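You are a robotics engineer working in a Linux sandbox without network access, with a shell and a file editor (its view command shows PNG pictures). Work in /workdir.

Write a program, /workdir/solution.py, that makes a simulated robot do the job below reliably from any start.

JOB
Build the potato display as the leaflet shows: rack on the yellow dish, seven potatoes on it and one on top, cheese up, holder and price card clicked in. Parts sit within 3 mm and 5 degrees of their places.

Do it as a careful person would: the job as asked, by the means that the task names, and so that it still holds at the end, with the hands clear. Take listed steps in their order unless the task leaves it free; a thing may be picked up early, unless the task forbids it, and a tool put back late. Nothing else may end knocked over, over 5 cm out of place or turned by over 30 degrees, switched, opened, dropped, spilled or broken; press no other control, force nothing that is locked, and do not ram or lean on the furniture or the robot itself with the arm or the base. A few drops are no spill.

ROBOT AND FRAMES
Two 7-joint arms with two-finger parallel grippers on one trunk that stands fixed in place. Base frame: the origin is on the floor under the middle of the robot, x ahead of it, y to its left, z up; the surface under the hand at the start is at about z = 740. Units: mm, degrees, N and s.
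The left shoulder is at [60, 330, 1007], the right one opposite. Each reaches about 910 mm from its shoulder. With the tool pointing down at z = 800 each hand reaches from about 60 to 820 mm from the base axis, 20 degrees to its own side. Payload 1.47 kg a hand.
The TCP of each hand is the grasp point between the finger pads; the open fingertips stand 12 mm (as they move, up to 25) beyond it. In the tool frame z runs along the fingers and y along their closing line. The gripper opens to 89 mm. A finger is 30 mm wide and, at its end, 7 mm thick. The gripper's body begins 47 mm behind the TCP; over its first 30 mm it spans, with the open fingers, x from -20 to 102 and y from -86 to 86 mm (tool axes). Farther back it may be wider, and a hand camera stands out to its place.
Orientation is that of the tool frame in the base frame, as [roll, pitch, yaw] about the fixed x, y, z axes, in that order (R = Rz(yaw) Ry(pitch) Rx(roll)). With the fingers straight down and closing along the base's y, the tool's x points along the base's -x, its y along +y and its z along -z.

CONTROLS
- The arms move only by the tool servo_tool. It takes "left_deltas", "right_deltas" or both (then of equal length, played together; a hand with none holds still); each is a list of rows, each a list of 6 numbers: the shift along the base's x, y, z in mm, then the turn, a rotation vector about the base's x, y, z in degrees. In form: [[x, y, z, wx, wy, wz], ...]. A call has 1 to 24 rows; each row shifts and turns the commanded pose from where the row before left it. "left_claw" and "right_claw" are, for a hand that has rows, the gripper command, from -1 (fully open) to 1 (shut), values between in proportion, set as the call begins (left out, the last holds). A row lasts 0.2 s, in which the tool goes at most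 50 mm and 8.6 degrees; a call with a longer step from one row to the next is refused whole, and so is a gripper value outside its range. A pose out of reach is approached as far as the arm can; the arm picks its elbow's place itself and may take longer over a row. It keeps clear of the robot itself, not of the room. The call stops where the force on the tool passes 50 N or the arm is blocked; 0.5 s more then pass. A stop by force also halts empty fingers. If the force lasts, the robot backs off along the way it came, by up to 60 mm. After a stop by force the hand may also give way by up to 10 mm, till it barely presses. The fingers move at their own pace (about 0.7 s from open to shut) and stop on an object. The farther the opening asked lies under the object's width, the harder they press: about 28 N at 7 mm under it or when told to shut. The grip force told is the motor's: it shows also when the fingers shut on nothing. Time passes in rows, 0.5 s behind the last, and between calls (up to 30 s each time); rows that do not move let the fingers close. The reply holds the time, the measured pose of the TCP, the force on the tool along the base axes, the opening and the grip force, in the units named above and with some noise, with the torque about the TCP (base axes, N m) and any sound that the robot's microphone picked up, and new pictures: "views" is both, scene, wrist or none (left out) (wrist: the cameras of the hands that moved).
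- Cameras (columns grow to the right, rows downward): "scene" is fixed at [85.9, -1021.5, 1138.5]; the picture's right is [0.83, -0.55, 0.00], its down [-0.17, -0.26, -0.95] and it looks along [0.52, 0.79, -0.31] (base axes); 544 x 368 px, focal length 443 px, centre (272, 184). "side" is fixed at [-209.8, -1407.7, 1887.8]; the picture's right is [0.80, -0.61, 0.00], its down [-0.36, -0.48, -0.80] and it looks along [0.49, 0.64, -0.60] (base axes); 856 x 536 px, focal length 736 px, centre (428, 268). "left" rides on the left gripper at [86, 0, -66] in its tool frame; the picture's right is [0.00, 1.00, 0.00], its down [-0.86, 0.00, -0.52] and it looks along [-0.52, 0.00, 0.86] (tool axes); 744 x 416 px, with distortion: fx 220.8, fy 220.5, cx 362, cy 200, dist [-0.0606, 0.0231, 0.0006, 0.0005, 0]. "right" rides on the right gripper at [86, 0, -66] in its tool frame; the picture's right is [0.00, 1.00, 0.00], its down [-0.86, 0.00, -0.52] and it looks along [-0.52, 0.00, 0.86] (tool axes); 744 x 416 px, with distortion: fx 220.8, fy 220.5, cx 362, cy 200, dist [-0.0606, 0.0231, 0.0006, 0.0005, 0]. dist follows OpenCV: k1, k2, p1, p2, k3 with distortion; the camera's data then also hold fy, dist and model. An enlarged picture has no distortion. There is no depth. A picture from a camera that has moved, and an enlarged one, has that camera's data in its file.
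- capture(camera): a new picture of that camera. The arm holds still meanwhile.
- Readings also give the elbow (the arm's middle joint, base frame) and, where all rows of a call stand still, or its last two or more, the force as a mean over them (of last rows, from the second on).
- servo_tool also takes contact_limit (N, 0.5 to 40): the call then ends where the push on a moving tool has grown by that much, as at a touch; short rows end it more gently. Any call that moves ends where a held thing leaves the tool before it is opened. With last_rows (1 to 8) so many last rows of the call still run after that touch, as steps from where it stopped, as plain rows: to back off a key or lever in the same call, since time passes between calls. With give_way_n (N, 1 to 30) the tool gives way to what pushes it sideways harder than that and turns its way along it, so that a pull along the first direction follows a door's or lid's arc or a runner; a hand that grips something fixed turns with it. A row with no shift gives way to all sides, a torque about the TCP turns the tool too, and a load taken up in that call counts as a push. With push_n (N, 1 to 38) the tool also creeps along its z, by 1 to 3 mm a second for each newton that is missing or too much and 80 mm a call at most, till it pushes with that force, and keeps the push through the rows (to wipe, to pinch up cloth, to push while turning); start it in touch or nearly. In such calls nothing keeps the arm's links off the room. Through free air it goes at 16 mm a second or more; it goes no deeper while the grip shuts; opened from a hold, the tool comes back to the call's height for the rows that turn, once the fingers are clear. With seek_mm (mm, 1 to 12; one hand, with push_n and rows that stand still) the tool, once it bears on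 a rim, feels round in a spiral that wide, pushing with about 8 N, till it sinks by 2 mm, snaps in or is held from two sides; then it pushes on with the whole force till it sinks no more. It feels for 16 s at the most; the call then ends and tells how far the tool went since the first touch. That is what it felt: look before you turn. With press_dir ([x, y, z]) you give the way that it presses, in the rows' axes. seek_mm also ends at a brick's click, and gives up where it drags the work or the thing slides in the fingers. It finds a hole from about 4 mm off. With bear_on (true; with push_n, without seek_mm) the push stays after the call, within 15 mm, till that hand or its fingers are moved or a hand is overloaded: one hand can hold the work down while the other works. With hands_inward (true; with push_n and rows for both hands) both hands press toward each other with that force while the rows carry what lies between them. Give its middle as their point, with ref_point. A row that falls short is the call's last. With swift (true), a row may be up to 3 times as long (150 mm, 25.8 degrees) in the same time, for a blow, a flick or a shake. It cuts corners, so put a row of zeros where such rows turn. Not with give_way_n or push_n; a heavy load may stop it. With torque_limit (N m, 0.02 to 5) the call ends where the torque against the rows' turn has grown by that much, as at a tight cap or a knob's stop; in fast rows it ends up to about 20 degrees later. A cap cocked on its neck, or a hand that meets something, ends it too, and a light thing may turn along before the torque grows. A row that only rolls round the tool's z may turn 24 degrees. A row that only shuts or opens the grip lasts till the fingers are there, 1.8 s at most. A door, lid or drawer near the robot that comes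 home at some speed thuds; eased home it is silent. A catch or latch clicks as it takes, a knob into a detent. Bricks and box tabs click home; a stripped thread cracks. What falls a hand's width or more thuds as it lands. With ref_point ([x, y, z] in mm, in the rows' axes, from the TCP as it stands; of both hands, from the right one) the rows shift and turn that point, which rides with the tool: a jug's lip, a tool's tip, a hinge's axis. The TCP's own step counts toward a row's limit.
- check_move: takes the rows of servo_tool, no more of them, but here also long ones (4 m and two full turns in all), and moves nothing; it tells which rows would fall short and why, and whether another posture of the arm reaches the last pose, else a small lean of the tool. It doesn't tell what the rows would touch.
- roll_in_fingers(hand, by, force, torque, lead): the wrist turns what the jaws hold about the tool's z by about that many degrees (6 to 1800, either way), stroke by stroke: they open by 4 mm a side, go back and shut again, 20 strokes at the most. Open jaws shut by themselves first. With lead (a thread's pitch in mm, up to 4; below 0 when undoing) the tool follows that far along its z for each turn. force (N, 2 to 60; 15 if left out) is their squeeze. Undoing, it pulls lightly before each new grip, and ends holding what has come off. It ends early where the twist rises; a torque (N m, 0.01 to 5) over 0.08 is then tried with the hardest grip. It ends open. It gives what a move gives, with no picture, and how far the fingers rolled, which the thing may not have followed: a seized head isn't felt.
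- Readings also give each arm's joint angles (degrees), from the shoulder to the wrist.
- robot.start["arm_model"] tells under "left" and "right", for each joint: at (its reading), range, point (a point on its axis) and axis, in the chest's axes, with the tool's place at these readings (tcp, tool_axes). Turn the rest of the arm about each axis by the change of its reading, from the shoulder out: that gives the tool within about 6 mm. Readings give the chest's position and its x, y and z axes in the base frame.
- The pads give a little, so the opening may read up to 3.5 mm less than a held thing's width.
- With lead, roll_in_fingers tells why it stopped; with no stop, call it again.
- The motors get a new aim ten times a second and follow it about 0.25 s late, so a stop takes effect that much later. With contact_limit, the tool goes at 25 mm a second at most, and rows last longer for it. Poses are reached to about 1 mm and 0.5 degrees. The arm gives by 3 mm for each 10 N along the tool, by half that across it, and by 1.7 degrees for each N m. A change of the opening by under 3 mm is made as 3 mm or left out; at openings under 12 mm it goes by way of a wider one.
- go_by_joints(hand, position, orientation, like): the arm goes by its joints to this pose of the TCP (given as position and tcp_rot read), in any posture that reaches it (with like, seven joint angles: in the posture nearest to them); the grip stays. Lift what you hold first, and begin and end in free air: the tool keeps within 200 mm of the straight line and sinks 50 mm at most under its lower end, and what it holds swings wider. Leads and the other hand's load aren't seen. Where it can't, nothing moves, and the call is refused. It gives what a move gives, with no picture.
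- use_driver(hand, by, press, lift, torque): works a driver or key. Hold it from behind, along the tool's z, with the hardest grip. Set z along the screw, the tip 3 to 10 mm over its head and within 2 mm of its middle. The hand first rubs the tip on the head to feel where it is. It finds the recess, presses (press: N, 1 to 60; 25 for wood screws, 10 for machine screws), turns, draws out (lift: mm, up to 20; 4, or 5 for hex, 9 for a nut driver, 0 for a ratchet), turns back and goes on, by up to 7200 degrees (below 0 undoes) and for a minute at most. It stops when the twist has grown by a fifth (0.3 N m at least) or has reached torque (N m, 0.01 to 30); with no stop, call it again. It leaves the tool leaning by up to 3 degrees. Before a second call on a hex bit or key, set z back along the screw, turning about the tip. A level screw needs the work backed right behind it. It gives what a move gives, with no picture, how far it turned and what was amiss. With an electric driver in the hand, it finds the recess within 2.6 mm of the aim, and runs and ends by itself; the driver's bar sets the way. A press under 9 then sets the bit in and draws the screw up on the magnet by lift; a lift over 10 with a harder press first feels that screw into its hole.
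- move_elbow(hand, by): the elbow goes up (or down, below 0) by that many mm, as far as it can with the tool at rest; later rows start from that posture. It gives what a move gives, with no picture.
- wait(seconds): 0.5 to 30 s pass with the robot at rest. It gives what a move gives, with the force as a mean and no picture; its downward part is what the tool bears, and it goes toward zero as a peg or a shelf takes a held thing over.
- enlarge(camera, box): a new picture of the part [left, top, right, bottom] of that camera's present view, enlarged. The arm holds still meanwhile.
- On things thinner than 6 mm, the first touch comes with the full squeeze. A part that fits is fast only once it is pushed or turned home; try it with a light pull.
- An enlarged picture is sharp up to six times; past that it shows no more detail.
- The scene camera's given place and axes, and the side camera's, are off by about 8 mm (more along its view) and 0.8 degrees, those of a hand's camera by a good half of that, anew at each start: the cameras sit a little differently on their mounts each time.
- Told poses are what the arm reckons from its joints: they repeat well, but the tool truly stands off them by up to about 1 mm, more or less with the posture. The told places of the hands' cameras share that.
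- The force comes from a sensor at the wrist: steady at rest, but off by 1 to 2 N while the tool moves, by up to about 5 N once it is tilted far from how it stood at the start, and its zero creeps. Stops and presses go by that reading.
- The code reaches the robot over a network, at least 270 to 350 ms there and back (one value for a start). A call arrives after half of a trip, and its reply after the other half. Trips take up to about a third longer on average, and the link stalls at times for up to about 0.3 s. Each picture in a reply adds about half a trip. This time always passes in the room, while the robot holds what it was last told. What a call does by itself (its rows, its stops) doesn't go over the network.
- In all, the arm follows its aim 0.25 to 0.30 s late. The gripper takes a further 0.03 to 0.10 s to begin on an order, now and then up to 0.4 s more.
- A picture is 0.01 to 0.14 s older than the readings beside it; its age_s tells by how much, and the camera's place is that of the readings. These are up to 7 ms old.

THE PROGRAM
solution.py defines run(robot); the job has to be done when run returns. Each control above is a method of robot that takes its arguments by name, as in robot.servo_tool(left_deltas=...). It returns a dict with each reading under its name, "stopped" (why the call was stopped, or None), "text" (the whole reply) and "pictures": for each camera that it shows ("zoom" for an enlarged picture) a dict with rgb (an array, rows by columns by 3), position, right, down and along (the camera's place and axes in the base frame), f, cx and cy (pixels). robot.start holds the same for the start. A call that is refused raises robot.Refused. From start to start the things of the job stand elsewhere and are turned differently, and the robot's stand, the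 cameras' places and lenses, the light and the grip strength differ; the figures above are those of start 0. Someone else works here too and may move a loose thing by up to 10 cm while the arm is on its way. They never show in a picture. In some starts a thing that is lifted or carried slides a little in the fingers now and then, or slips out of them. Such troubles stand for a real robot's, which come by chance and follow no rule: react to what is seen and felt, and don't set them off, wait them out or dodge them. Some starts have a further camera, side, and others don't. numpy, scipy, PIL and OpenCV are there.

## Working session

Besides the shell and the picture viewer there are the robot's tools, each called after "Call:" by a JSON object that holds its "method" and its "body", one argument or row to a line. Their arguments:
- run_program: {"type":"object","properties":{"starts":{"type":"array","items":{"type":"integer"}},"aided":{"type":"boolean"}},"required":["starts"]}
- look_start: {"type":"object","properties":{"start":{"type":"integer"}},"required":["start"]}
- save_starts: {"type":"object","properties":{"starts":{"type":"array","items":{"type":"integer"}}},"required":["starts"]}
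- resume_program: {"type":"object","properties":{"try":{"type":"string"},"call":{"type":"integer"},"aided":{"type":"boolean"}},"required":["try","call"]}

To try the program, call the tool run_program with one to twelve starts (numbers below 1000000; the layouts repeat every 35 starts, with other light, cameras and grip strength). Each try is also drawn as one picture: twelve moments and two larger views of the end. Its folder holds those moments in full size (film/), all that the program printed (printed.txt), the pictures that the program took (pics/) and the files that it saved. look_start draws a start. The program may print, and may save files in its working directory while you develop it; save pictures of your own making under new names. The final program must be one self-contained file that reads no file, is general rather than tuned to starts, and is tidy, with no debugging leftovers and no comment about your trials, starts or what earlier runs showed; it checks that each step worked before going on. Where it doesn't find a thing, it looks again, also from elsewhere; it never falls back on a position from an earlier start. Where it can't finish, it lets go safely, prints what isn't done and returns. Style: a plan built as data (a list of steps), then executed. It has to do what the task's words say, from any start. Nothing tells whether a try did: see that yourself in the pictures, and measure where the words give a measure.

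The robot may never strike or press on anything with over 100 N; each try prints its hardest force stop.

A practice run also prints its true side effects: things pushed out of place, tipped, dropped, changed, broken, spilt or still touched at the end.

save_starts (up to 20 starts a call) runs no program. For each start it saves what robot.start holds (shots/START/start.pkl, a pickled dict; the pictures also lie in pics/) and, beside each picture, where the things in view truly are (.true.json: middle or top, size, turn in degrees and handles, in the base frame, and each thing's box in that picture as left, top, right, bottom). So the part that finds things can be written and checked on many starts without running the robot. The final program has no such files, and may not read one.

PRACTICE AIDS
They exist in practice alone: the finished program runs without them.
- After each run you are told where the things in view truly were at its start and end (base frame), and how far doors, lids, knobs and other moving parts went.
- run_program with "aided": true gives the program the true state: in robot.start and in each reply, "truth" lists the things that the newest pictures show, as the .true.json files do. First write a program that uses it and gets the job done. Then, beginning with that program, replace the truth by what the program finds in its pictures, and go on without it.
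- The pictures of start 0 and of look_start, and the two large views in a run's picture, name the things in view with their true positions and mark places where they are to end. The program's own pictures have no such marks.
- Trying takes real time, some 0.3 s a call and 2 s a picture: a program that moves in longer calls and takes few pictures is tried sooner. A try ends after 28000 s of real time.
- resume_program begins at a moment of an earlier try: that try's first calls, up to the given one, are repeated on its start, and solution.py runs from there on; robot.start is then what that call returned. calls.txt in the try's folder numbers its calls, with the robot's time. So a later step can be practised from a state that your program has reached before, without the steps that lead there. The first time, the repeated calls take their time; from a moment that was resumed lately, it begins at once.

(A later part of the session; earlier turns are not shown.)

```bash
cd /workdir/dev; cat p0_head.py p1_geom.py p2_potato.py
```

```text
import collections
import contextlib
import itertools

import cv2
import numpy as np
from numpy.linalg import inv, norm
from scipy.ndimage import gaussian_filter1d
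from scipy.optimize import least_squares
from scipy.spatial import cKDTree
from scipy.spatial.transform import Rotation

SPECKS = np.array([
    (-29.10, -10.43, 1.13), (-26.98, 4.61, -0.56), (-26.58, 1.42, -0.73), (-25.06, 10.02, -0.39),
    (-23.79, -14.21, -0.33), (-22.75, 10.89, -1.10), (-19.91, 16.21, 0.17), (-19.79, -10.53, -1.53),
    (-17.23, 1.25, -0.74), (-15.44, -18.29, -0.93), (-14.97, 5.33, -0.46), (-12.78, 13.59, -1.05),
    (-11.20, -21.28, 0.15), (-11.20, 17.04, 0.01), (-10.70, 3.22, -0.03), (-6.97, 11.25, -0.71),
    (-6.20, 7.87, 0.52), (-5.82, -12.51, -0.35), (-5.22, 12.42, -0.90), (-4.94, -7.53, 0.06),
    (-4.85, 10.79, -0.65), (-2.39, 18.46, -0.55), (-0.99, 16.00, -1.09), (-0.22, 13.31, -0.98),
    (3.14, -12.67, 0.07), (5.49, 18.26, -0.58), (6.74, -20.35, 0.75), (8.40, -6.05, 0.48),
    (10.96, 1.68, 0.94), (11.10, -1.01, 0.80), (11.66, -9.02, 0.01), (13.59, 11.51, -0.50),
    (15.22, -5.07, 0.64), (15.99, 2.47, 0.85), (18.25, 7.62, 0.10), (18.57, -6.66, 0.48),
    (20.98, -9.88, 1.74), (23.60, -6.00, 1.64), (27.82, 0.50, 1.50),
])

POTATO_GRIP, POTATO_HALF, POTATO_Z = (-0.7, -1.6, -5), (33.5, 26.5), 785
FREE_SPOTS = [(-88, -75), (-88, 0), (0, -75), (-215, -60), (-215, 40), (0, 0)]
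PLACES = {'back right': (48, 70, 40.5), 'back left': (-48, 70, 40.5), 'right': (77, 0, 40.5), 'middle': (0, 0, 40.5),
          'left': (-77, 0, 40.5), 'front right': (48, -70, 40.5), 'front left': (-48, -70, 40.5), 'top': (0, 0, 80.5)}

TABLE_MIDDLE, TABLE_HALF = (600, -200), (420, 660)
DISH_HALF, SQUARENESS, RIM_Z = 135, 3.2, 811
RACK_HALF, PITCH, RACK_Z = 117.5, 235 / 19, 760
SOCKET = np.array([0, 108, 24])
BLOCK, BLOCK_Z = ((-115, -22, -28), (115, 22, 0)), 768
BAR = (-48.5, -4.5, 115), (48.5, 4.5, 131)
STEM = (-6, -1.5, 0), (6, 1.5, 115)
CARD = (-45, -1, 0), (45, 1, 70)

SHOULDERS = {'left': (60, 330, 1007), 'right': (60, -330, 1007)}
WRIST = (76, 247)
REACH, EASY_REACH = 630, 555
OPEN = 88.7
HOOK_REACH = 112
ATTEMPTS = 6
VIEWPOINTS = [((600, -380, 1220), 26), ((680, -400, 1200), 15), ((580, -540, 1160), 10), ((620, -200, 1200), 20)]
LOOKOUTS = [(540, 150, 1130), (600, 60, 1100), (480, 260, 1130)]
CALIBRATION_VIEWS = [(-80, 0, 150, 0), (0, 20, 190, 90), (0, 20, 280, 0), (0, 20, 190, -90), (80, 0, 150, 0)]

AXES = ('x', 'y', 'z', 'roll', 'pitch', 'yaw')
FLAT = ('x', 'y', 'yaw')
DEBUG = {}


# ---------------------------------------------------------------- geometry

def turn(axis, degrees):
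    return Rotation.from_euler(axis, degrees, degrees=True).as_matrix()


def frame(axes=np.eye(3), origin=(0, 0, 0)):
    pose = np.eye(4)
    pose[:3, :3], pose[:3, 3] = axes, origin
    return pose


def level(x, y, z, yaw=0):
    """An upright pose."""
    return frame(turn('z', yaw), (x, y, z))


def twist(values):
    """The pose given by three shifts and a rotation vector."""
    return frame(Rotation.from_rotvec(values[3:], degrees=True).as_matrix(), values[:3])


def shifted(pose, x=0, y=0, z=0):
    """The pose moved along the base's axes."""
    return level(x, y, z) @ pose


def apply(pose, points):
    return np.asarray(points, float) @ pose[:3, :3].T + pose[:3, 3]


def wrap(angle, period=360):
    return (angle + period / 2) % period - period / 2


def yaw_of(pose):
    return np.degrees(np.arctan2(pose[1, 0] - pose[0, 1], pose[0, 0] + pose[1, 1]))


def tilt_of(pose):
    return np.degrees(np.arccos(np.clip(pose[2, 2], -1, 1)))


def upright(pose, z=None):
    return level(pose[0, 3], pose[1, 3], pose[2, 3] if z is None else z, yaw_of(pose))


def apart(a, b):
    """Level distance between two poses."""
    return norm(a[:2, 3] - b[:2, 3])


def angle_between(a, b):
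    return np.degrees(Rotation.from_matrix(a[:3, :3].T @ b[:3, :3]).magnitude())


def line(start, end, count):
    return np.linspace(start, end, count)


class View:
    """A picture and the place of its camera."""

    def __init__(self, picture, mount=np.eye(4)):
        self.rgb = np.asarray(picture['rgb'])[..., :3].astype(np.float32)
        axes = np.array([picture['right'], picture['down'], picture['along']], float).T
        self.told = frame(Rotation.from_matrix(axes).as_matrix(), picture['position'])
        self.pose = self.told @ mount
        self.focal = np.array([picture['f'], picture.get('fy') or picture['f']], float)
        self.centre = np.array([picture['cx'], picture['cy']], float) - 0.5
        self.lens = np.zeros(5) if picture.get('dist') is None else np.array(picture['dist'], float)

    def project(self, points, camera=None):
        local = apply(inv(self.pose if camera is None else camera), points)
        depth = np.maximum(local[..., 2], 1e-3)
        x, y = np.clip(local[..., 0] / depth, -9, 9), np.clip(local[..., 1] / depth, -9, 9)
        k1, k2, p1, p2, k3 = self.lens
        r2 = x * x + y * y
        gain = 1 + r2 * (k1 + r2 * (k2 + r2 * k3))
        bent = [x * gain + 2 * p1 * x * y + p2 * (r2 + 2 * x * x), y * gain + p1 * (r2 + 2 * y * y) + 2 * p2 * x * y]
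        return np.stack(bent, -1) * self.focal + self.centre

    def rays(self, pixels):
        plain = ((np.asarray(pixels, float) - self.centre) / self.focal).reshape(-1, 1, 2)
        plain = cv2.undistortPointsIter(plain, np.eye(3), self.lens, None, None, (3, 30, 1e-8))
        return np.c_[plain.reshape(-1, 2), np.ones(len(plain))] @ self.pose[:3, :3].T

    def on_plane(self, pixels, plane):
        """Where the pixels lie on the x-y plane of a pose, in that pose's axes."""
        eye, rays = apply(inv(plane), self.pose[:3, 3]), self.rays(pixels) @ plane[:3, :3]
        return eye[:2] - rays[:, :2] * eye[2] / rays[:, 2:]

    def scale(self, point):
        """Pixels to the millimetre at a point."""
        return self.focal[0] / max(apply(inv(self.pose), point)[2], 20)

    def sample(self, image, points):
        """The image's values at a 2-D array of points; NaN outside the picture."""
        pixels = np.clip(self.project(points), -9, 9999).astype(np.float32)
        return cv2.remap(image.astype(np.float32), pixels, None, cv2.INTER_LINEAR, borderValue=(np.nan,) * 4)

    def plan(self, image, plane, half, step):
        """The image redrawn on a plane: rows along its x, columns along its y."""
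        x, y = (np.arange(-h, h + step / 2, step) for h in half)
        grid = np.stack([*np.meshgrid(x, y, indexing='ij'), np.zeros((len(x), len(y)))], -1)
        return self.sample(image, apply(plane, grid))


# ---------------------------------------------------------------- seeing potatoes

def find_specks(view, scale):
    """Pixel positions of the dark green specks on cheese."""
    image = cv2.GaussianBlur(view.rgb, (0, 0), max(0.6, 0.16 * scale)) + 4
    size = max(int(4.5 * scale) | 1, 5)
    disc = cv2.getStructuringElement(cv2.MORPH_ELLIPSE, (size, size))
    red, green = (cv2.morphologyEx(image[..., k], cv2.MORPH_CLOSE, disc) for k in (0, 1))
    blue = cv2.blur(image[..., 2], (size, size))
    dark = 1 - image[..., 0] / red
    mask = (dark > 0.24) & (image[..., 1] / image[..., 0] > 0.9 * green / red) & (blue < 0.72 * red) & (red > 45)
    count, labels, stats, _ = cv2.connectedComponentsWithStats(mask.astype(np.uint8))
    label, weight = labels[mask], dark[mask] - 0.15
    total = np.bincount(label, weight, count) + 1e-9
    centres = np.c_[np.bincount(label, weight * columns, count), np.bincount(label, weight * rows, count)]
    area = stats[:, cv2.CC_STAT_AREA] / scale ** 2
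    return (centres / total[:, None])[(area > 0.25) & (area < 20) & (total > 1e-6)]


def vote_shift(view, pixels, guess, radius):
    """The shift in the guess's plane that puts most of the pattern on specks, and its votes."""
    shifts = (view.on_plane(pixels, guess)[:, None] - SPECKS[:, :2]).reshape(-1, 2)
    bins = 2 * int(radius) + 1
    votes = np.histogram2d(*shifts.T, bins=bins, range=[(-bins / 2, bins / 2)] * 2)[0]
    votes = cv2.GaussianBlur(votes, (0, 0), 0.8, borderType=cv2.BORDER_CONSTANT)
    x, y = np.unravel_index(votes.argmax(), votes.shape)
    return votes.max(), guess @ level(x - bins // 2, y - bins // 2, 0)


def match_specks(view, pixels, pose, scale):
    """Refines a potato's pose; returns it with the pattern's points and the pixels matched to them."""
    tree = cKDTree(pixels)
    for gate in (2.5, 1.8, 1.2, 0.8, 0.5, 0.4):
        distance, nearest = tree.query(view.project(apply(pose, SPECKS)))
        points, seen = SPECKS[distance < gate * scale], pixels[nearest[distance < gate * scale]]
        if len(points) < 8:
            break

        def misfit(change):
            error = (view.project(apply(pose @ twist(change), points)) - seen).ravel() / scale
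            return np.r_[error, change * 0.02]

        pose = pose @ twist(least_squares(misfit, np.zeros(6), loss='cauchy', f_scale=gate / 3, max_nfev=8).x)
    return pose, points, seen


def see_potato(view, guesses, radius):
    """The pose of the potato near one of the guesses (or None), and the matches that it rests on."""
    scale = view.scale(guesses[0][:3, 3])
    pixels = find_specks(view, scale)
    if len(pixels) >= 14:
        ranked = sorted((vote_shift(view, pixels, guess, radius) for guess in guesses), key=lambda v: -v[0])
        best = None
        for _, start in ranked[:8]:
            found = match_specks(view, pixels, start, scale)
            if best is None or len(found[1]) > len(best[1]):
                best = found
            if len(best[1]) >= 26:
                break
        if len(best[1]) >= 17:
            return best
    return None, None, None


def any_way_round(pose):
    return [pose @ level(0, 0, 0, yaw) for yaw in range(0, 360, 4)]


def on_its_side(blob, facing):
    """Guesses for a fallen potato whose cheese looks about that way."""
    return [level(*blob[:2, 3], blob[2, 3] - 20, facing + yaw) @ twist([0, 0, 0, 0, 74, 0]) @ level(0, 0, 20, spin)
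            for yaw in (0, -15, 15, -30, 30) for spin in range(0, 360, 5)]


def leaning(pose):
    """Guesses for a potato that may have turned a little in the fingers."""
    return [pose @ twist([0, 0, 0, roll, pitch, yaw])
            for pitch in (0, -6, 6, -12, 12, -18, 18) for yaw in (0, -5, 5, -10, 10) for roll in (0, -8, 8)]


def spot_potatoes(view, height):
    """Rough poses of yellow blobs of a potato's size whose tops lie at that height."""
    red, green, blue = np.moveaxis(view.rgb, -1, 0)
    yellow = np.clip((np.min([red, 1.3 * green, 2 * red - green], 0) - blue) / (red + 60), 0, 0.25)
    radius = np.hypot(*stencil_axes(56, 4))
    plan = cv2.GaussianBlur(np.nan_to_num(table_map(view, yellow, height, 4)), (0, 0), 0.8)
    cores = cv2.morphologyEx(plan, cv2.MORPH_OPEN, (radius < 17).astype(np.uint8))
    score = stand_out(cores, radius < 22, (radius > 42) & (radius < 56))
    return [level(*table_point(row, column, 4), height) for value, row, column in peaks(score, 60, 13) if value > 0.04]


def find_tray(blobs):
    """The middle of the three rows of potatoes among yellow things, or None."""
    if len(blobs) < 6:
        return None
    middles = np.array([blob[:3, 3] - (x, y, 0) for blob in blobs for x in (-97, 0, 97) for y in (-84, 0, 84)])
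    votes = norm(middles[:, None] - middles, axis=-1) < 22
    best = votes[votes.sum(1).argmax()]
    return level(*middles[best].mean(0)) if best.sum() >= 6 else None
```

```bash
cd /workdir/dev; cat p3_calib.py p3_edges.py p4_rack.py p4_sign.py
```

```text
def solve_mount(sightings, potato):
    """The camera's offset on its mount and the potato's pose that agree with all sightings, and the misfit left."""
    def misfit(change):
        mount, pose = twist(change[:6]), potato @ twist(change[6:])
        errors = [(view.project(apply(pose, points), view.told @ mount) - seen) / view.scale(potato[:3, 3])
                  for view, points, seen in sightings]
        return np.r_[np.concatenate(errors).ravel(), change[:3] * 0.05, change[3:6] * 0.5]

    fit = least_squares(misfit, np.zeros(12))
    return twist(fit.x[:6]), potato @ twist(fit.x[6:]), np.sqrt(np.mean(fit.fun ** 2))


# ---------------------------------------------------------------- fitting outlines to pictures

def outline(segments, spacing):
    """Points along straight segments, each with the direction of its segment."""
    rows = []
    for start, end in np.array(segments, float):
        count = max(1, round(norm(end - start) / spacing))
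        rows += [[*(start + (end - start) * (k + 0.5) / count), *(end - start) / norm(end - start)] for k in range(count)]
    return np.array(rows)


def loop(corners):
    return list(zip(corners, np.roll(corners, -1, 0)))


def wire_response(profiles):
    """High where a profile crosses something thin, be it lighter or darker than its ground."""
    ground = np.median(profiles, 1, keepdims=True)
    return gaussian_filter1d(norm(profiles - ground, axis=-1), 2.5, axis=1)


def whiteness(rgb):
    return rgb[..., 2]


def lightness(rgb):
    return 100 * np.log(rgb[..., 2] + 20)


def woodiness(rgb):
    return 200 * (rgb[..., 0] - rgb[..., 2]) / (rgb[..., 0] + rgb[..., 2] + 30)


def greyness(rgb):
    return -woodiness(rgb)


def blackness(rgb):
    return -60 * np.log(np.maximum(rgb.max(-1), 42))


def trace(view, pose, model, response, reach):
    """Looks across each point of a model for its line; returns those that are found, with pixel and normal."""
    points, along = apply(pose, model[:, :3]), model[:, 3:6] @ pose[:3, :3].T
    across = np.cross(points - view.pose[:3, 3], along)
    across /= norm(across, axis=1, keepdims=True)
    step = max(0.25, reach / 16)
    offsets = np.arange(-16, 17) * step
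    strip = points[:, None] + offsets[:, None] * across[:, None]
    profiles = np.mean([view.sample(view.rgb, strip + slide * along[:, None]) for slide in (-2, -1, 0, 1, 2)], 0)
    inside = np.isfinite(profiles).all((1, 2))
    strength = response(np.nan_to_num(profiles))
    best = (strength * np.exp(-0.5 * (offsets / reach) ** 2))[:, 1:-1].argmax(1) + 1
    before, peak, after = (strength[np.arange(len(best)), best + k] for k in (-1, 0, 1))
    offset = offsets[best] + step * np.clip((before - after) / np.minimum(2 * (before + after - 2 * peak), -1e-6), -1, 1)
    found = inside & (peak > 5) & (np.abs(offset) < 1.1 * reach)
    pixels = view.project(points + offset[:, None] * across)
    tangent = view.project(points + offset[:, None] * across + along) - pixels
    normal = tangent[:, ::-1] * (1, -1) / (norm(tangent, axis=1, keepdims=True) + 1e-9)
    size = np.abs(((view.project(points + across) - view.project(points)) * normal).sum(1)) + 1e-9
    return model[found, :3], pixels[found], (normal / size[:, None])[found], inside.sum()


def fit_outline(looks, pose, reaches, free):
    """Fits a pose to looks (a view, a model and a response each); returns it with the share of the models that agrees."""
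    free, share = [AXES.index(axis) for axis in free], 0
    for reach in reaches:
        traces = [(view, *trace(view, pose, model, response, reach)) for view, model, response in looks]

        def moved(change):
            values = np.zeros(6)
            values[free] = change
            return pose @ twist(values)

        def misfit(change):
            trial = moved(change)
            return np.concatenate([((view.project(apply(trial, points)) - pixels) * normal).sum(1)
                                   for view, points, pixels, normal, _ in traces] + [change * 0.05])

        fit = least_squares(misfit, np.zeros(len(free)), loss='cauchy', f_scale=reach / 4, max_nfev=12)
        pose = moved(fit.x)
        share = (np.abs(fit.fun[:-len(free)]) < 0.7).sum() / max(20, sum(t[-1] for t in traces))
    return pose, share


def drop_of(quality):
    return lambda profiles: -4 * gaussian_filter1d(quality(profiles), 1.5, axis=1, order=1)


def see_outline(looks, guesses, free, gap=2, least=0.5):
    """The pose near one of the guesses at which each look's quality drops across its model's outline, or None."""
    score = 0
    for view, model, quality in looks:
        points = np.array([apply(guess, model[:, :3]) for guess in guesses])
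        across = np.cross(points - view.pose[:3, 3], np.array([model[:, 3:] @ guess[:3, :3].T for guess in guesses]))
        across *= gap / norm(across, axis=-1, keepdims=True)
        image = cv2.GaussianBlur(quality(view.rgb), (0, 0), max(0.6, 0.5 * gap * view.scale(points[0].mean(0))))
        score += np.nansum(np.clip(view.sample(image, points - across) - view.sample(image, points + across), -25, 25), 1)
    looks = [(view, model, drop_of(quality)) for view, model, quality in looks]
    pose, share = fit_outline(looks, guesses[score.argmax()], (2 * gap, max(gap, 2), 2, 2), free)
    DEBUG['share'] = share
    return pose if share > least else None


def nearby(pose, **ranges):
    """Poses round one, in steps along or about its own axes; each range is a span and a step."""
    steps = [np.arange(-span, span + 1e-6, step) for span, step in (ranges.get(axis, (0, 1)) for axis in AXES)]
    return [pose @ twist(values) for values in itertools.product(*steps)]


def peaks(score, count, gap):
    """The highest cells of a map, no two closer than the gap."""
    score, found = np.nan_to_num(score, nan=-np.inf), []
    rows, columns = np.indices(score.shape)
    for _ in range(count):
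        row, column = np.unravel_index(score.argmax(), score.shape)
        found.append((score[row, column], row, column))
        score[np.hypot(rows - row, columns - column) < gap] = -np.inf
    return found


def stand_out(image, inner, outer):
    """How far an image's mean under one stencil exceeds its mean under another, for each place."""
    known = np.isfinite(image).astype(np.float32)
    means = []
    for stencil in (inner, outer):
        stencil = stencil.astype(np.float32) / stencil.sum()
        total, cover = (cv2.filter2D(layer, -1, stencil, borderType=cv2.BORDER_CONSTANT)
                        for layer in (np.nan_to_num(image), known))
        means.append(np.where(cover > 0.5, total / np.maximum(cover, 0.5), np.nan))
    return means[0] - means[1]


def stencil_axes(radius, step, yaw=0):
    x, y = np.mgrid[-(radius // step):radius // step + 1, -(radius // step):radius // step + 1] * step
    cos, sin = np.cos(np.radians(yaw)), np.sin(np.radians(yaw))
    return x * cos + y * sin, y * cos - x * sin


def table_map(view, image, height, step):
    """An image redrawn on a level plane over the work table."""
    return view.plan(image, level(*TABLE_MIDDLE, height), TABLE_HALF, step)


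def table_point(row, column, step):
    return np.array(TABLE_MIDDLE) - TABLE_HALF + step * np.array([row, column])


# ---------------------------------------------------------------- seeing the dish and the rack

def dish_model():
    angle = np.radians(np.arange(0, 360, 3.0))
    radius = DISH_HALF / (np.abs(np.cos(angle)) ** SQUARENESS + np.abs(np.sin(angle)) ** SQUARENESS) ** (1 / SQUARENESS)
    return outline(loop(np.c_[radius * np.cos(angle), radius * np.sin(angle), 0 * angle]), 50)


def rack_model():
    """The middle of each piece of wire between two crossings, the frame's straight parts included."""
    wires, cells = (np.arange(20) - 9.5) * PITCH, (np.arange(19) - 9) * PITCH
    pieces = [(a, b) for a in wires for b in cells if abs(a) + abs(b) < 17.4 * PITCH]
    return np.array([(a, b, 0.8 * (abs(a) < 110), 0, 1, 0) for a, b in pieces]
                    + [(b, a, -0.8 * (abs(a) < 110), 1, 0, 0) for a, b in pieces])


DISH, RACK = dish_model(), rack_model()


def beyond_rim(dish, points):
    """About how far outside the dish's rim each point lies."""
    local = np.abs(apply(inv(dish), points)[..., :2])
    return (local ** SQUARENESS).sum(-1) ** (1 / SQUARENESS) - DISH_HALF


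def spot_dish(view):
    """Rough poses of large white things in a wide picture, likeliest first."""
    radius = np.hypot(*stencil_axes(200, 8))
    score = stand_out(table_map(view, whiteness(view.rgb), RIM_Z, 8), radius < 125, (radius > 160) & (radius < 200))
    return [level(*table_point(row, column, 8), RIM_Z, -90) for value, row, column in peaks(score, 3, 20) if value > 15]


def see_dish(view, guess):
    """The pose of the dish's rim near a guess, its y axis pointing away from the robot, or None."""
    guesses = nearby(guess, x=(24, 8), y=(24, 8), yaw=(40, 10))
    pose = see_outline([(view, DISH, whiteness)], guesses, ('x', 'y', 'z', 'yaw'), gap=4, least=0.45)
    if pose is None or abs(pose[2, 3] - RIM_Z) > 6:
        return None
    return level(*pose[:3, 3], yaw_of(guess) + wrap(yaw_of(pose) - yaw_of(guess), 90))


def dish_still_at(view, dish):
    """Whether the stretch of rim that shows beside a rack held over it lies where it did."""
    eye = eye_in(view, dish)
    arc = DISH[(DISH[:, 0] * np.sign(eye[0]) > 127) & (DISH[:, 1] * np.sign(eye[1]) > -40), :3]
    inside, outside = (view.sample(whiteness(view.rgb), apply(dish, arc[:, None] * parts[:, None]))
                       for parts in (np.linspace(0.96, 0.99, 6), np.linspace(1.035, 1.1, 8)))
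    return np.mean(inside.max(1) > 1.1 * outside.max(1)) > 0.6


def wiriness(view, point):
    """High on thin grey things; NaN on and beside black and coloured things."""
    scale = view.scale(point)
    image = cv2.GaussianBlur(view.rgb, (0, 0), max(0.6, 0.45 * scale))
    ground = cv2.medianBlur(np.clip(image, 0, 255).astype(np.uint8), max(5, int(7 * scale) | 1)).astype(np.float32)
    detail = cv2.GaussianBlur(norm(image - ground, axis=-1), (0, 0), max(0.5, 0.5 * scale))
    plain = (ground.max(-1) > 45) & (ground.min(-1) > 0.55 * ground.max(-1))
    plain = cv2.erode(plain.astype(np.uint8), np.ones((5, 5)))
    return np.where(plain, np.tanh(detail / (6 + 0.06 * ground.mean(-1))), np.nan)


def spot_rack(view):
    """Rough poses of wiry squares on the table, likeliest first."""
    wires = table_map(view, np.nan_to_num(wiriness(view, (*TABLE_MIDDLE, RACK_Z))), RACK_Z, 2)
    grey = cv2.GaussianBlur(table_map(view, view.rgb.mean(-1), RACK_Z, 2), (5, 5), 2)
    wires = cv2.GaussianBlur(wires * ~(grey > 1.25 * np.nanmedian(grey)), (3, 3), 2)[::3, ::3]
    scores = []
    for yaw in range(0, 90, 6):
        side = np.abs(stencil_axes(204, 6, yaw)).max(0)
        scores.append(np.nan_to_num(stand_out(wires, side < 118, (side > 126) & (side < 146)), nan=-1))
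    return [level(*table_point(row, column, 6), RACK_Z, 6 * np.argmax(scores, 0)[row, column])
            for value, row, column in peaks(np.max(scores, 0), 3, 25) if value > 0.05]


def grid_contrast(view, wires, poses, model):
    """For each pose and piece of wire, how much more wiry the picture is on it than beside it."""
    gaps = model[:, :3] + PITCH / 2 * model[:, [4, 3, 5]] * np.sign(model[:, :3])
    on, off = (view.sample(wires, np.array([apply(pose, points) for pose in poses])) for points in (model[:, :3], gaps))
    return on - off


def see_rack(view, guesses, free=AXES, count_cells=True):
    """The pose of the rack near one of the guesses, or None."""
    wires = wiriness(view, guesses[0][:3, 3])
    pose = guesses[np.nansum(grid_contrast(view, wires, guesses, RACK[::3]), 1).argmax()]
    visible = RACK[np.isfinite(view.sample(wires, apply(pose, RACK[None, :, :3]))[0])]
    if len(visible) < 60:
        return None
    pose = fit_outline([(view, visible, wire_response)], pose, (4, 3), free)[0]
    if count_cells:
        poses = [pose @ level(x * PITCH, y * PITCH, 0) for x in (0, -1, 1) for y in (0, -1, 1)]
        contrast = grid_contrast(view, wires, poses, RACK)
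        usual = np.nansum(contrast[0]) / max(1, np.isfinite(contrast[0]).sum())
        pose = poses[np.nansum(contrast - 0.5 * usual, 1).argmax()]
    pose, share = fit_outline([(view, visible, wire_response)], pose, (3, 2), free)
    DEBUG['share'] = share
    return pose if share > 0.4 else None


def rack_way_round(view, pose):
    """Of the rack's four quarter turns the one that has the socket and the sharp corner where they are seen."""
    wires = np.nan_to_num(wiriness(view, pose[:3, 3]))
    grey = cv2.GaussianBlur(view.rgb.mean(-1), (0, 0), 0.7)
    corner = np.r_[line((-117.5, -117.5, 0), (-117.5, -112, 0), 5), line((-117.5, -117.5, 0), (-112, -117.5, 0), 5)]
    mouth = SOCKET + line((-4, 0, -2), (4, 0, -2), 5)
    lips = np.r_[mouth + (0, 4.3, 2), mouth + (0, -4.3, 2)]
    darkest, lightest = cv2.erode(grey, np.ones((3, 3))), cv2.dilate(grey, np.ones((3, 3)))
    turns = [pose @ level(0, 0, 0, yaw) for yaw in (0, 90, 180, 270)]

    def mean(image, points):
        values = view.sample(image, np.array([apply(turned, points) for turned in turns]))
        return np.nan_to_num(values, nan=float(np.median(image))).mean(1)

    cues = np.array([mean(wires, corner), 1.5 * (1 - mean(darkest, mouth) / mean(lightest, lips))])
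    score = cues.sum(0)
    DEBUG['cues'] = cues
    return turns[score.argmax()] if score.max() - np.sort(score)[-2] > 0.25 else None


def see_lying_rack(view, guess):
    pose = see_rack(view, nearby(guess, x=(18, 2), y=(18, 2), yaw=(6, 1.5)), free=FLAT)
    return None if pose is None else rack_way_round(view, pose)


# ---------------------------------------------------------------- seeing the block, the holder and the card

def silhouette(box, eye, spacing=4):
    """The outline of a box (lowest and highest corner) as seen from a point; the box lies on the same side all round."""
    box, edges = np.array(box, float), []
    for axis, side in itertools.product(range(3), (0, 1)):
        if (eye[axis] - box[side, axis]) * (2 * side - 1) > 0:
            corners = [np.roll((side, u, v), axis) for u, v in ((0, 0), (1, 0), (1, 1), (0, 1))][::2 * side - 1]
            edges += loop(np.array([box[corner, range(3)] for corner in corners]))
    pairs = [(tuple(a), tuple(b)) for a, b in edges]
    return outline([(a, b) for a, b in pairs if (b, a) not in pairs], spacing)


def hidden(points, box, eye):
    """Which points lie behind a box as seen from a point."""
    with np.errstate(divide='ignore'):
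        cuts = (np.array(box, float)[:, None] - eye) / (points[:, :3] - eye)
    enter, leave = cuts.min(0).max(1), cuts.max(0).min(1)
    return (enter < leave) & (enter < 1)


def eye_in(view, pose):
    return apply(inv(pose), view.pose[:3, 3])


def block_model(view, pose):
    return silhouette(BLOCK, eye_in(view, pose), 6)


def bar_model(view, pose, lowest=0):
    edges = silhouette(BAR, eye_in(view, pose), 2)
    return edges[edges[:, 2] >= lowest]


def tip_model(view, pose):
    edges = silhouette(STEM, eye_in(view, pose), 1)
    return edges[edges[:, 2] < 4]


def holder_model(view, pose, lowest):
    """The bar's outline, and that of the stem above a height, which runs the other way as the stem is the lighter."""
    eye = eye_in(view, pose)
    bar, stem = silhouette(BAR, eye), silhouette(STEM, eye, 3)
    stem = stem[(stem[:, 2] >= lowest) & (stem[:, 2] < STEM[1][2] - 2) & ~hidden(stem, BAR, eye)]
    return np.r_[bar * (1, 1, 1, -1, -1, -1), stem]


def card_model(view, pose, lowest):
    edges = silhouette(CARD, eye_in(view, pose), 3)
    return edges[edges[:, 2] >= lowest]


def spot_block(view):
    """Rough poses of wooden bars of the block's size, likeliest first."""
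    wood, yaws = np.clip(table_map(view, woodiness(view.rgb), BLOCK_Z - 8, 4), 0, 70), range(-174, 1, 6)
    scores = []
    for yaw in yaws:
        x, y = np.abs(stencil_axes(160, 4, yaw))
        inner = (x < 110) & (y < 18)
        scores.append(np.nan_to_num(stand_out(wood, inner, (x < 150) & (y < 56) & ((x > 124) | (y > 36))), nan=-1))
    return [level(*table_point(row, column, 4), BLOCK_Z, yaws[np.argmax(scores, 0)[row, column]])
            for value, row, column in peaks(np.max(scores, 0), 3, 30) if value > 12]


def see_block(view, guess):
    guesses = nearby(guess, x=(28, 4), y=(28, 4), yaw=(12, 3))
    return see_outline([(view, block_model(view, guess), woodiness)], guesses, FLAT, gap=3, least=0.4)


def see_standing(view, guess, model):
    """The pose of the holder or the card as it stands in the block, or None."""
    guesses = nearby(guess, x=(6, 1.5), y=(6, 1.5), yaw=(8, 4))
    return see_outline([(view, model(view, guess, 26), lightness)], guesses, FLAT)
```

```bash
cd /workdir/dev; cat p5_hand.py p5_moves.py p7_plan.py dbg.py
```

```text
# ---------------------------------------------------------------- the hands

class Trouble(Exception):
    """Something did not go as it should."""


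def need(value, complaint):
    """Passes a result on, unless it is missing or false."""
    if value is None or value is False or value is np.False_:
        raise Trouble(complaint)
    return value


def tool(point, facing, tilt=0):
    """A tool pose: its camera's side faces that way, and its fingers lean that way from straight down."""
    return frame(turn('z', facing) @ turn('y', -tilt) @ np.diag([1.0, -1.0, -1.0]), point)


def facing_of(pose):
    return np.degrees(np.arctan2(pose[0, 1], -pose[1, 1]))


class Hand:
    """One arm with its gripper, its camera and what it holds."""

    def __init__(self, robot, name):
        self.robot, self.name, self.reply = robot, name, robot.start
        self.aim = self.pose
        model = robot.start['arm_model'][name]
        self.wrist_sense = np.sign(np.dot(model['axis'][6], model['tool_axes'][2]))
        self.shoulder = np.array(SHOULDERS[name], float)
        self.lens = View(robot.start['pictures'][name])
        self.camera = inv(self.pose) @ self.lens.told
        self.mount = np.eye(4)
        self.load = self.source = self.load_width = None

    def read(self, key):
        return self.reply[self.name + '_' + key]

    @property
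    def pose(self):
        return frame(Rotation.from_euler('xyz', self.read('tcp_rot'), degrees=True).as_matrix(), self.read('position'))

    @property
    def holds(self):
        return self.load is not None and self.read('width') > 0.85 * self.load_width - 0.6

    @property
    def twist(self):
        """How far the upper arm is turned about its length."""
        return abs(self.read('joint angles')[2])

    def bearing(self, pose):
        x, y = pose[:2, 3] - self.shoulder[:2]
        return np.degrees(np.arctan2(y, x))

    def wrist_turn(self, pose):
        return abs(wrap(self.bearing(pose) - facing_of(pose)))

    def stretch(self, pose):
        """How far the wrist joint is from the shoulder at a tool pose."""
        offset = apply(inv(pose), self.shoulder) + (0, 0, WRIST[1])
        return np.hypot(offset[2], norm(offset[:2]) - WRIST[0])

    def easiest(self, poses, ease=EASY_REACH):
        """The first pose that is reached with ease, else the one that stretches the arm least."""
        return min(poses, key=lambda pose: max(ease, self.stretch(pose)))

    def send(self, rows, width=None, **options):
        if width is not None:
            options[self.name + '_claw'] = float(np.clip(1 - 2 * width / OPEN, -1, 1))
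        self.reply = self.robot.servo_tool(**{self.name + '_deltas': np.array(rows, float).tolist()}, **options)
        if self.reply['stopped']:
            self.aim = self.pose
        return not self.reply['stopped']

    def path(self, goal, step, spin, pivot):
        """Poses from the present aim to the goal: the pivot goes straight, the wrist the way that its range allows."""
        swing = wrap(facing_of(goal) - facing_of(self.aim))
        wrist = self.wrist_sense * self.read('joint angles')[6] + wrap(self.bearing(goal) - self.bearing(self.aim))
        if abs(wrist - swing) > 165 and abs(swing) > 20:
            swing = min(swing, swing - np.sign(swing) * 360, key=lambda s: abs(wrist - s))
        axes = self.aim[:3, :3]
        lean = Rotation.from_matrix(turn('z', -swing) @ goal[:3, :3] @ axes.T).as_rotvec(degrees=True)
        start, end = apply(self.aim, pivot), apply(goal, pivot)
        count = int(np.ceil(max(1, norm(end - start) / step, (abs(swing) + norm(lean)) / spin)))
        return [frame(turn('z', swing * part) @ Rotation.from_rotvec(lean * part, degrees=True).as_matrix() @ axes,
                      start + (end - start) * part) @ frame(origin=-np.array(pivot, float))
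                for part in np.linspace(0, 1, count + 1)[1:]]

    def follow(self, poses, **options):
        """Goes through poses, a row for each; False where the arm was stopped."""
        rows = [[*(b[:3, 3] - a[:3, 3]), *Rotation.from_matrix(b[:3, :3] @ a[:3, :3].T).as_rotvec(degrees=True)]
                for a, b in zip([self.aim] + poses, poses)]
        if not all(self.send(rows[k:k + 24], **options) for k in range(0, len(rows), 24)):
            return False
        self.aim = poses[-1]
        return True

    def push(self, goal, step, force, **options):
        """Goes slowly toward a pose; False where it met that much resistance first."""
        return self.follow(self.path(goal, step, 2, (0, 0, 0)), contact_limit=force, **options)

    def go(self, goal, step=40, spin=8, pivot=(0, 0, 0), **options):
        """Goes straight to a pose in free air."""
        for _ in range(3):
            need(self.follow(self.path(goal, step, spin, pivot), **options), f'the {self.name} hand was stopped')
            for _ in range(2):
                if norm(self.pose[:3, 3] - goal[:3, 3]) < 5 and angle_between(self.pose, goal) < 3:
                    return
                self.pause()
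            self.aim = self.pose
        raise Trouble(f'the {self.name} hand cannot get to where it should')

    def under(self, pose, height):
        """A pose raised to a height, or as far toward it as the arm reaches."""
        raised = [shifted(pose, z=rise) for rise in np.arange(height - pose[2, 3], 0, -10)]
        return self.easiest(raised + [pose], REACH)

    def rise(self, height, **options):
        if self.aim[2, 3] < height - 2:
            self.go(self.under(self.aim, height), **options)

    def travel(self, goal, height, **options):
        """Goes up to a height, across, and down to the goal."""
        self.rise(height, step=25)
        self.go(self.under(goal, height), **options)
        if self.aim[2, 3] > goal[2, 3]:
            self.go(goal, step=25)

    def settle(self, goal):
        """Goes to a pose close by and takes out what the arm is off."""
        for _ in range(3):
            self.go(goal, step=10, spin=2)
            self.pause()
            if norm(self.pose[:3, 3] - goal[:3, 3]) < 0.4 and angle_between(self.pose, goal) < 0.25:
                break
            self.aim = self.pose

    def straighten(self):
        """Brings the elbow back over the line from shoulder to hand, the tool staying where it is."""
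        like = [self.bearing(self.aim), -20, 0, 125, 0, 70, self.wrist_sense * wrap(self.bearing(self.aim) - facing_of(self.aim))]
        with contextlib.suppress(self.robot.Refused):
            self.reply = self.robot.go_by_joints(hand=self.name, position=list(self.read('position')),
                                                 orientation=list(self.read('tcp_rot')), like=[float(q) for q in like])
            self.aim = self.pose

    def pause(self):
        self.send([[0] * 6])

    def take(self, thing, least, most, name):
        """Shuts the fingers on a thing whose width lies between two bounds."""
        self.send([[0] * 6] * 2, width=max(0, least - 8))
        need(least < self.read('width') < most, f'the fingers did not close on the {name}')
        self.load, self.source, self.load_width = inv(self.pose) @ thing, thing, self.read('width')
        self.load[1, 3] = (inv(self.aim) @ thing)[1, 3]

    def let_go(self, width):
        self.send([[0] * 6] * 2, width=width)
        self.load = None

    def carrying_to(self, pose):
        """The tool pose that puts what is held at a pose."""
        return pose @ inv(self.load)

    def slid(self, shift, pitch):
        """Poses that what is held may have slid to between the pads; each range is a span and a step."""
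        return [pose @ self.load for pose in nearby(self.pose, x=shift, z=shift, pitch=pitch)]

    def seen_holding(self, pose, name):
        self.load = inv(self.pose) @ need(pose, f'the {name} is not seen in the fingers')

    def eye_at(self, point, facing, tilt):
        """The tool pose that puts the camera at a point."""
        pose = tool((0, 0, 0), facing, tilt)
        return shifted(pose, *(np.array(point) - (pose @ self.camera)[:3, 3]))

    def eye_on(self, point, distance, facing, tilt):
        """The tool pose from which the camera looks at a point."""
        along = (tool((0, 0, 0), facing, tilt) @ self.camera)[:3, 2]
        return self.eye_at(np.array(point) - distance * along, facing, tilt)

    def eye_over(self, point, height):
        """A tool pose from which the camera sees a point from that far above, clear of the fingers."""
        return self.easiest([self.eye_at(point + (height * np.tan(np.radians(17 - tilt)), 0, height), 0, tilt)
                             for tilt in (0, 10, 20, 30)])

    def picture(self):
        self.pause()
        return View(self.robot.capture(camera=self.name)['pictures'][self.name], self.mount)

    def close_up(self, point, half):
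        """An enlarged picture of what lies within that many millimetres of a point."""
        self.pause()
        camera = self.pose @ self.camera @ self.mount
        corners = np.array(point) + half * np.r_[np.eye(3)[:2], -np.eye(3)[:2]] @ camera[:3, :3].T
        pixels = self.lens.project(corners, camera)
        size = np.array(self.lens.rgb.shape[1::-1])
        low = np.clip(pixels.min(0), 0, size - 60)
        high = np.clip(pixels.max(0), low + 60, size)
        box = [int(value) for value in (*low, *high)]
        return View(self.robot.enlarge(camera=self.name, box=box)['pictures']['zoom'], self.mount)


# ---------------------------------------------------------------- grips and ways of sliding things

RACK_SEAT, HOLDER_SEAT, CARD_SEAT = level(0, 0, 4), level(0, 107.5, 0), level(0, 0, 119)
HOLDER_STAND, CARD_STAND = level(-57.5, 0, -22), level(57.5, 0, -22)
Grip = collections.namedtuple('Grip', 'hand spin tilt width')
PARKING = {'left': tool((400, 400, 1080), 0, 10), 'right': tool((440, -420, 1080), 0, 10)}


def tab_grip(rack, tab, side):
    return rack @ tool((tab * RACK_HALF, 0, 30), side * 90)


def stance(potato):
    """A level pose at a potato's grip point; x runs along the potato or, if it has fallen, the way its cheese looks."""
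    heading = yaw_of(potato) if tilt_of(potato) < 40 else np.degrees(np.arctan2(potato[1, 2], potato[0, 2]))
    return level(*apply(potato, POTATO_GRIP), heading)


def potato_grips(potato, left, right):
    """Ways to take a potato, the best first: hand, turn from the potato's stance, tilt and opening."""
    if tilt_of(potato) < 40:
        ways = [(hand, spins, tilt, width) for spins, width in (((0, 180), 65), ((90, 270), 82), ((45, 135, 225, 315), 80))
                for hand, tilt in ((right, 0), (left, 0), (left, 20), (right, 20), (left, 35))]
    else:
        ways = [(hand, (spin,), tilt, width) for spin, tilt, width in ((0, -10, 86), (0, 10, 86), (180, 0, 86), (180, 25, 86))
                for hand in (right, left)]
    for hand, spins, tilt, width in ways:
        for spin in sorted(spins, key=lambda spin: hand.wrist_turn(stance(potato) @ tool((0, 0, 0), spin))):
            yield Grip(hand, spin, tilt, width)


def clear_of(potatoes, points):
    """Whether all points lie a little outside the outlines of those potatoes that reach up to them."""
    return all(norm(apply(inv(stance(potato)), points)[:, :2] / POTATO_HALF, axis=1).min() > 1.12
               for potato in potatoes if potato[2, 3] > points[:, 2].min() - 20)


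def stem_grip(holder, tilt):
    return upright(holder) @ tool((0, -8, 86), 90, tilt)


def card_grip(card, tilt):
    return upright(card) @ tool((0, 0, 73), 180, tilt)


def card_seat(rack):
    return rack @ HOLDER_SEAT @ CARD_SEAT


def arc(start, end, stride):
    """Level poses after the start up to the end, every step like the one before, as a pushed thing goes."""
    gap = inv(start) @ end
    count = int(np.ceil(max(1, norm(gap[:2, 3]) / stride, abs(yaw_of(gap)) / 4)))
    spin = yaw_of(gap) / count
    shift = np.linalg.solve(sum(turn('z', spin * k) for k in range(count)), (*gap[:2, 3], 0))
    return [start @ np.linalg.matrix_power(level(*shift, spin), k + 1) for k in range(count)]


def plan_draw(block, dish, edge, in_reach):
    """Where to draw the block to, on an arc that keeps it and a hand behind it clear of the dish and the table's edge."""
    footprint = outline(loop([(-115, 22, 0), (115, 22, 0), (115, -22, 0), (70, -110, 0), (-70, -110, 0), (-115, -22, 0)]), 25)
    ends = [(x, y, 0) for x in (-115, 115) for y in (-22, 22)]
    edge = min(edge, apply(block, ends)[:, 1].min())
    plans = []
    for slip, spin in itertools.product(np.linspace(-0.3, 0.3, 7), np.linspace(-3.5, 3.5, 15)):
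        pose, room = block, 45
        for count in range(45):
            if in_reach(pose):
                plans.append((10 * count + 200 * abs(slip) + abs(spin) * count - 8 * room, pose))
                break
            pose = pose @ level(10 * slip, -10, 0, spin)
            room = min(room, beyond_rim(dish, apply(pose, footprint[:, :3])).min(),
                       apply(pose, ends)[:, 1].min() - edge + 40)
    return min(plans, key=lambda plan: plan[0])[1] if plans else None


# ---------------------------------------------------------------- the plan

Step = collections.namedtuple('Step', 'name check action details tidying', defaults=((), False))

LOWER_PLACES = [name for name in PLACES if name != 'top']
PLAN = [
    *(Step(f'{name} camera calibrated', Job.camera_known, Job.calibrate, (name,)) for name in ('left', 'right')),
    Step('dish within reach', Job.dish_in_reach, Job.draw_dish),
    Step('rack on the dish', Job.rack_sits, Job.set_rack),
    *(Step(f'{name} potato on the rack', Job.potato_sits, Job.set_potato, (name,)) for name in LOWER_PLACES),
    *(Step(f'{name} potato still in place', Job.potato_sits, Job.set_potato, (name,)) for name in LOWER_PLACES[:-1]),
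    Step('potato on top', Job.potato_sits, Job.set_potato, ('top',)),
    Step('block within reach', Job.block_in_reach, Job.draw_block),
    Step('holder clicked in', Job.holder_sits, Job.set_holder),
    Step('price card clicked in', Job.card_sits, Job.set_card),
    Step('block back in its place', Job.block_back, Job.return_block, tidying=True),
    Step('dish back in its place', Job.dish_back, Job.return_dish, tidying=True),
    Step('hands clear', Job.hands_clear, Job.clear_hands, tidying=True),
]


def carry_out(job, step, troubles):
    """Acts and checks until a step has worked or its attempts are spent."""
    for attempt in range(ATTEMPTS + 1):
        job.attempt = max(0, attempt - 1)
        try:
            if step.check(job, *step.details):
                return True
            if attempt < ATTEMPTS:
                step.action(job, *step.details)
        except troubles as trouble:
            print(f'{step.name}: {trouble}')
            with contextlib.suppress(*troubles):
                job.recover()
    with contextlib.suppress(*troubles):
        job.recover(for_good=True)
    return False


def run(robot):
    job, troubles, undone = Job(robot), (Trouble, robot.Refused), []
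    for step in PLAN:
        if (undone and not step.tidying) or not carry_out(job, step, troubles):
            undone.append(step.name)
    print('Not done: ' + '; '.join(undone) if undone else 'The potato display is built.')


# ======== debugging hooks
import json as _json, functools as _ft, traceback as _tb, time as _time
from PIL import Image as _Image
np.set_printoptions(suppress=True, linewidth=200, precision=1)
TAG = ['x']
_count = [0]
TRUTH = {}
_log = open('log.txt', 'w'); _trace = open('trace.txt', 'w')
def log(*a):
    print(*a, file=_log, flush=True)


class Spy:
    def __init__(self, robot):
        self.__dict__['r'] = robot
        self.__dict__['hands'] = {}
        self.__dict__['n'] = [0]

    def __getattr__(self, k):
        v = getattr(self.r, k)
        if not callable(v) or k == 'Refused':
            return v

        def call(**kw):
            out = v(**kw)
            self.n[0] += 1
            TRUTH['clock'], TRUTH['n'] = out.get('clock', TRUTH.get('clock')), self.n[0]
            if out.get('truth'):
                TRUTH['last'] = out['truth']
            for name, p in (out.get('pictures') or {}).items():
                cam = kw.get('camera', name)
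                _count[0] += 1
                f = '%03d_%s_%s%s' % (_count[0], TAG[-1], cam[0], 'z' if name == 'zoom' else 'w')
                TRUTH['pic'] = f
                _Image.fromarray(p['rgb']).save(f + '.png', compress_level=1)
                d = {a: (b.tolist() if hasattr(b, 'tolist') else b) for a, b in p.items() if a != 'rgb'}
                d['truth'] = out.get('truth')
                for n, h in self.hands.items():
                    d['h_' + n] = dict(tcp=h.read('position'), rot=h.read('tcp_rot'), width=h.read('width'), mount=h.mount.tolist(), load=None if h.load is None else h.load.tolist())
                d['cam'] = cam
                d['job'] = {a: getattr(JOB[0], a).tolist() for a in ('dish', 'rack', 'block', 'holder') if getattr(JOB[0], a, None) is not None}
                _json.dump(d, open(f + '.json', 'w'))
            if k == 'go_by_joints':
                log('    joints #%d %.0fs' % (self.n[0], out['clock']), kw['hand'], np.round(out[kw['hand'] + '_joint angles']).astype(int).tolist(), out[kw['hand'] + '_position'], out['stopped'])
            if k == 'servo_tool':
                n = 'left' if 'left_deltas' in kw else 'right'
                print(self.n[0], '%.0f' % out['clock'], TAG[-1], n[0], len(kw[n + '_deltas']), out[n + '_position'], out[n + '_tcp_rot'], 'F', out[n + '_contact_force'], 'w', out[n + '_width'], np.round(out[n + '_joint angles']).astype(int).tolist(), out['stopped'] and out['stopped'][:60], file=_trace, flush=True)
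                notes = [l for l in out['text'].split('\n') if 'joints allow' not in l and not ('force on the tool changed' in l and TAG[-1] in ('setpotato', 'setrack', 'moveaside')) and not l.startswith(('left_', 'right_', 'chest', 'clock'))]
                n = 'left' if 'left_deltas' in kw else 'right'
                q = np.round(out[n + '_joint angles']).astype(int).tolist()
                if abs(q[4]) > 110 or q[5] < 6 or abs(q[6]) > 172:
                    if TRUTH.get('q') != q: notes.append('WRIST')
                    TRUTH['q'] = q
                if notes:
                    log('    ! #%d %s %.0fs %s' % (self.n[0], TAG[-1], out['clock'], n[0]), out[n + '_position'], out[n + '_contact_force'], out[n + '_width'], q, ' | '.join(notes)[:170])
            return out
        return call


def true(name, near=None):
    T = [t for t in TRUTH.get('last', []) if t['name'] == name]
    if near is not None:
        T.sort(key=lambda t: norm(np.array(t['centre']) - near[:3] + (0, 0, 20)))
    return T[0] if T else None


def brief(t):
    return '' if t is None else 'T(%d %d %d yaw %d tilt %d)' % (*t['centre'], t['yaw'], t['tilt'])


def show(P):
    return 'None' if P is None else '(%.1f %.1f %.1f yaw %.1f tilt %.1f)' % (*P[:3, 3], yaw_of(P), tilt_of(P))


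def six(M):
    return np.round(np.r_[M[:3, 3], Rotation.from_matrix(M[:3, :3]).as_rotvec(degrees=True)], 1).tolist()


def _tagged(name, f):
    @_ft.wraps(f)
    def g(*a, **k):
        TAG.append(name)
        try:
            return f(*a, **k)
        finally:
            TAG.pop()
    return g


for _n in ('find_dish', 'find_rack_on_table', 'find_block', 'fetch_potato', 'fallen_potato', 'move_aside', 'take_potato', 'take_holder', 'line_up_holder', 'line_up_card', 'recover', 'click_in'):
    setattr(Job, _n, _tagged(_n.replace('_', ''), getattr(Job, _n)))


def _told(name, thing):
    f = globals()[name]
    def g(*a, **k):
        DEBUG['share'] = -1
        r = f(*a, **k)
        P = r[0] if isinstance(r, tuple) else r
        extra = (0 if r[1] is None else len(r[1])) if isinstance(r, tuple) else '%.2f' % DEBUG['share']
        if name == 'see_outline' and TAG[-1] in ('finddish', 'findblock'): return r
        log('   ', TRUTH.get('pic'), name, show(P), extra, brief(true(thing, None if P is None else P[:3, 3])) if thing else '')
        return r
    globals()[name] = g


for _n, _t in (('see_potato', 'cheese potato'), ('see_dish', 'square yellow dish'), ('see_rack', 'potato rack'), ('see_block', 'slotted block'), ('see_outline', None)):
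    _told(_n, _t)

_tp = Job.take_potato
def _take(self, potato, grip):
    log('    GRIP', show(potato), grip.hand.name, grip[1:])
    return _tp(self, potato, grip)
Job.take_potato = _take

_sm = solve_mount
def solve_mount(*a):
    r = _sm(*a); log('    mount', six(r[0]), show(r[1]), '%.2f' % r[2]); return r

_sh = Hand.seen_holding
def _seen(self, pose, name):
    before = self.load
    _sh(self, pose, name)
    log('    in hand', name, six(inv(before) @ self.load))
Hand.seen_holding = _seen

_ce = Job.close_enough
def _close(self, pose, place, *a):
    r = _ce(self, pose, place, *a)
    if pose is not None: log('    OFF', TAG[-1], six(inv(place) @ pose), r)
    return r
Job.close_enough = _close

_need = need
def need(value, complaint):
    try:
        return _need(value, complaint)
    except Trouble:
        log('  TROUBLE #%d' % TRUTH.get('n', 0), TAG, complaint)
        raise

JOB = [None]
_init = Job.__init__
def _new(self, robot):
    _init(self, robot); JOB[0] = self; robot.hands.update(left=self.left, right=self.right)
Job.__init__ = _new


def _step(s):
    def act(*a):
        log('ACT', s.name, '#%d %.0fs' % (TRUTH.get('n', 0), TRUTH.get('clock', 0)), 'R', np.round(JOB[0].right.read('joint angles')).astype(int).tolist(), np.round(JOB[0].right.read('elbow')).astype(int).tolist())
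        return s.action(*a)
    def check(*a):
        r = s.check(*a)
        if r: log('DONE', s.name, '#%d %.0fs' % (TRUTH.get('n', 0), TRUTH.get('clock', 0)))
        return r
    return s._replace(check=_tagged(s.check.__name__.replace('_', ''), check), action=_tagged(s.action.__name__.replace('_', ''), act))
PLAN = [_step(s) for s in PLAN]

import pickle as _pk, base64 as _b64, copy as _cp
RESUME = None; EXTRA = {}; KEEP = 99
_co = carry_out
def carry_out(job, step, troubles):
    k = ALL.index(step)
    st = {a: b for a, b in job.__dict__.items() if a not in ('left', 'right') and not isinstance(b, View)}
    for n in ('left', 'right'):
        h = getattr(job, n)
        st[n] = {a: b for a, b in h.__dict__.items() if a not in ('robot', 'reply', 'lens')}
        st[n]['lens'] = {a: b for a, b in h.lens.__dict__.items() if a != 'rgb'}
        st[n]['reply'] = {a: b for a, b in h.reply.items() if a not in ('pictures', 'truth')}
    _pk.dump((k, st), open('state_%02d_call%d.pkl' % (k, TRUTH.get('n', 0)), 'wb'))
    return _co(job, step, troubles)
ALL = list(PLAN)

def _restored(self, robot):
    k, st = _pk.loads(_b64.b64decode(RESUME))
    for n in ('left', 'right'):
        h = Hand.__new__(Hand); h.__dict__.update(st[n]); h.robot = robot
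        h.lens = View.__new__(View); h.lens.__dict__.update(st[n]['lens']); h.lens.rgb = np.zeros((416, 744, 3))
        st[n] = h
    self.__dict__.update(st); self.__dict__.update(EXTRA); JOB[0] = self; robot.hands.update(left=self.left, right=self.right)

_run = run
def run(robot):
    t = _time.time()
    if RESUME:
        Job.__init__ = _restored
        del PLAN[:_pk.loads(_b64.b64decode(RESUME))[0]]
        del PLAN[KEEP:]
    try:
        _run(Spy(robot))
    except Exception:
        log(_tb.format_exc()); print('CRASH', _tb.format_exc()[-300:])
    log('real %.0f s' % (_time.time() - t))
```

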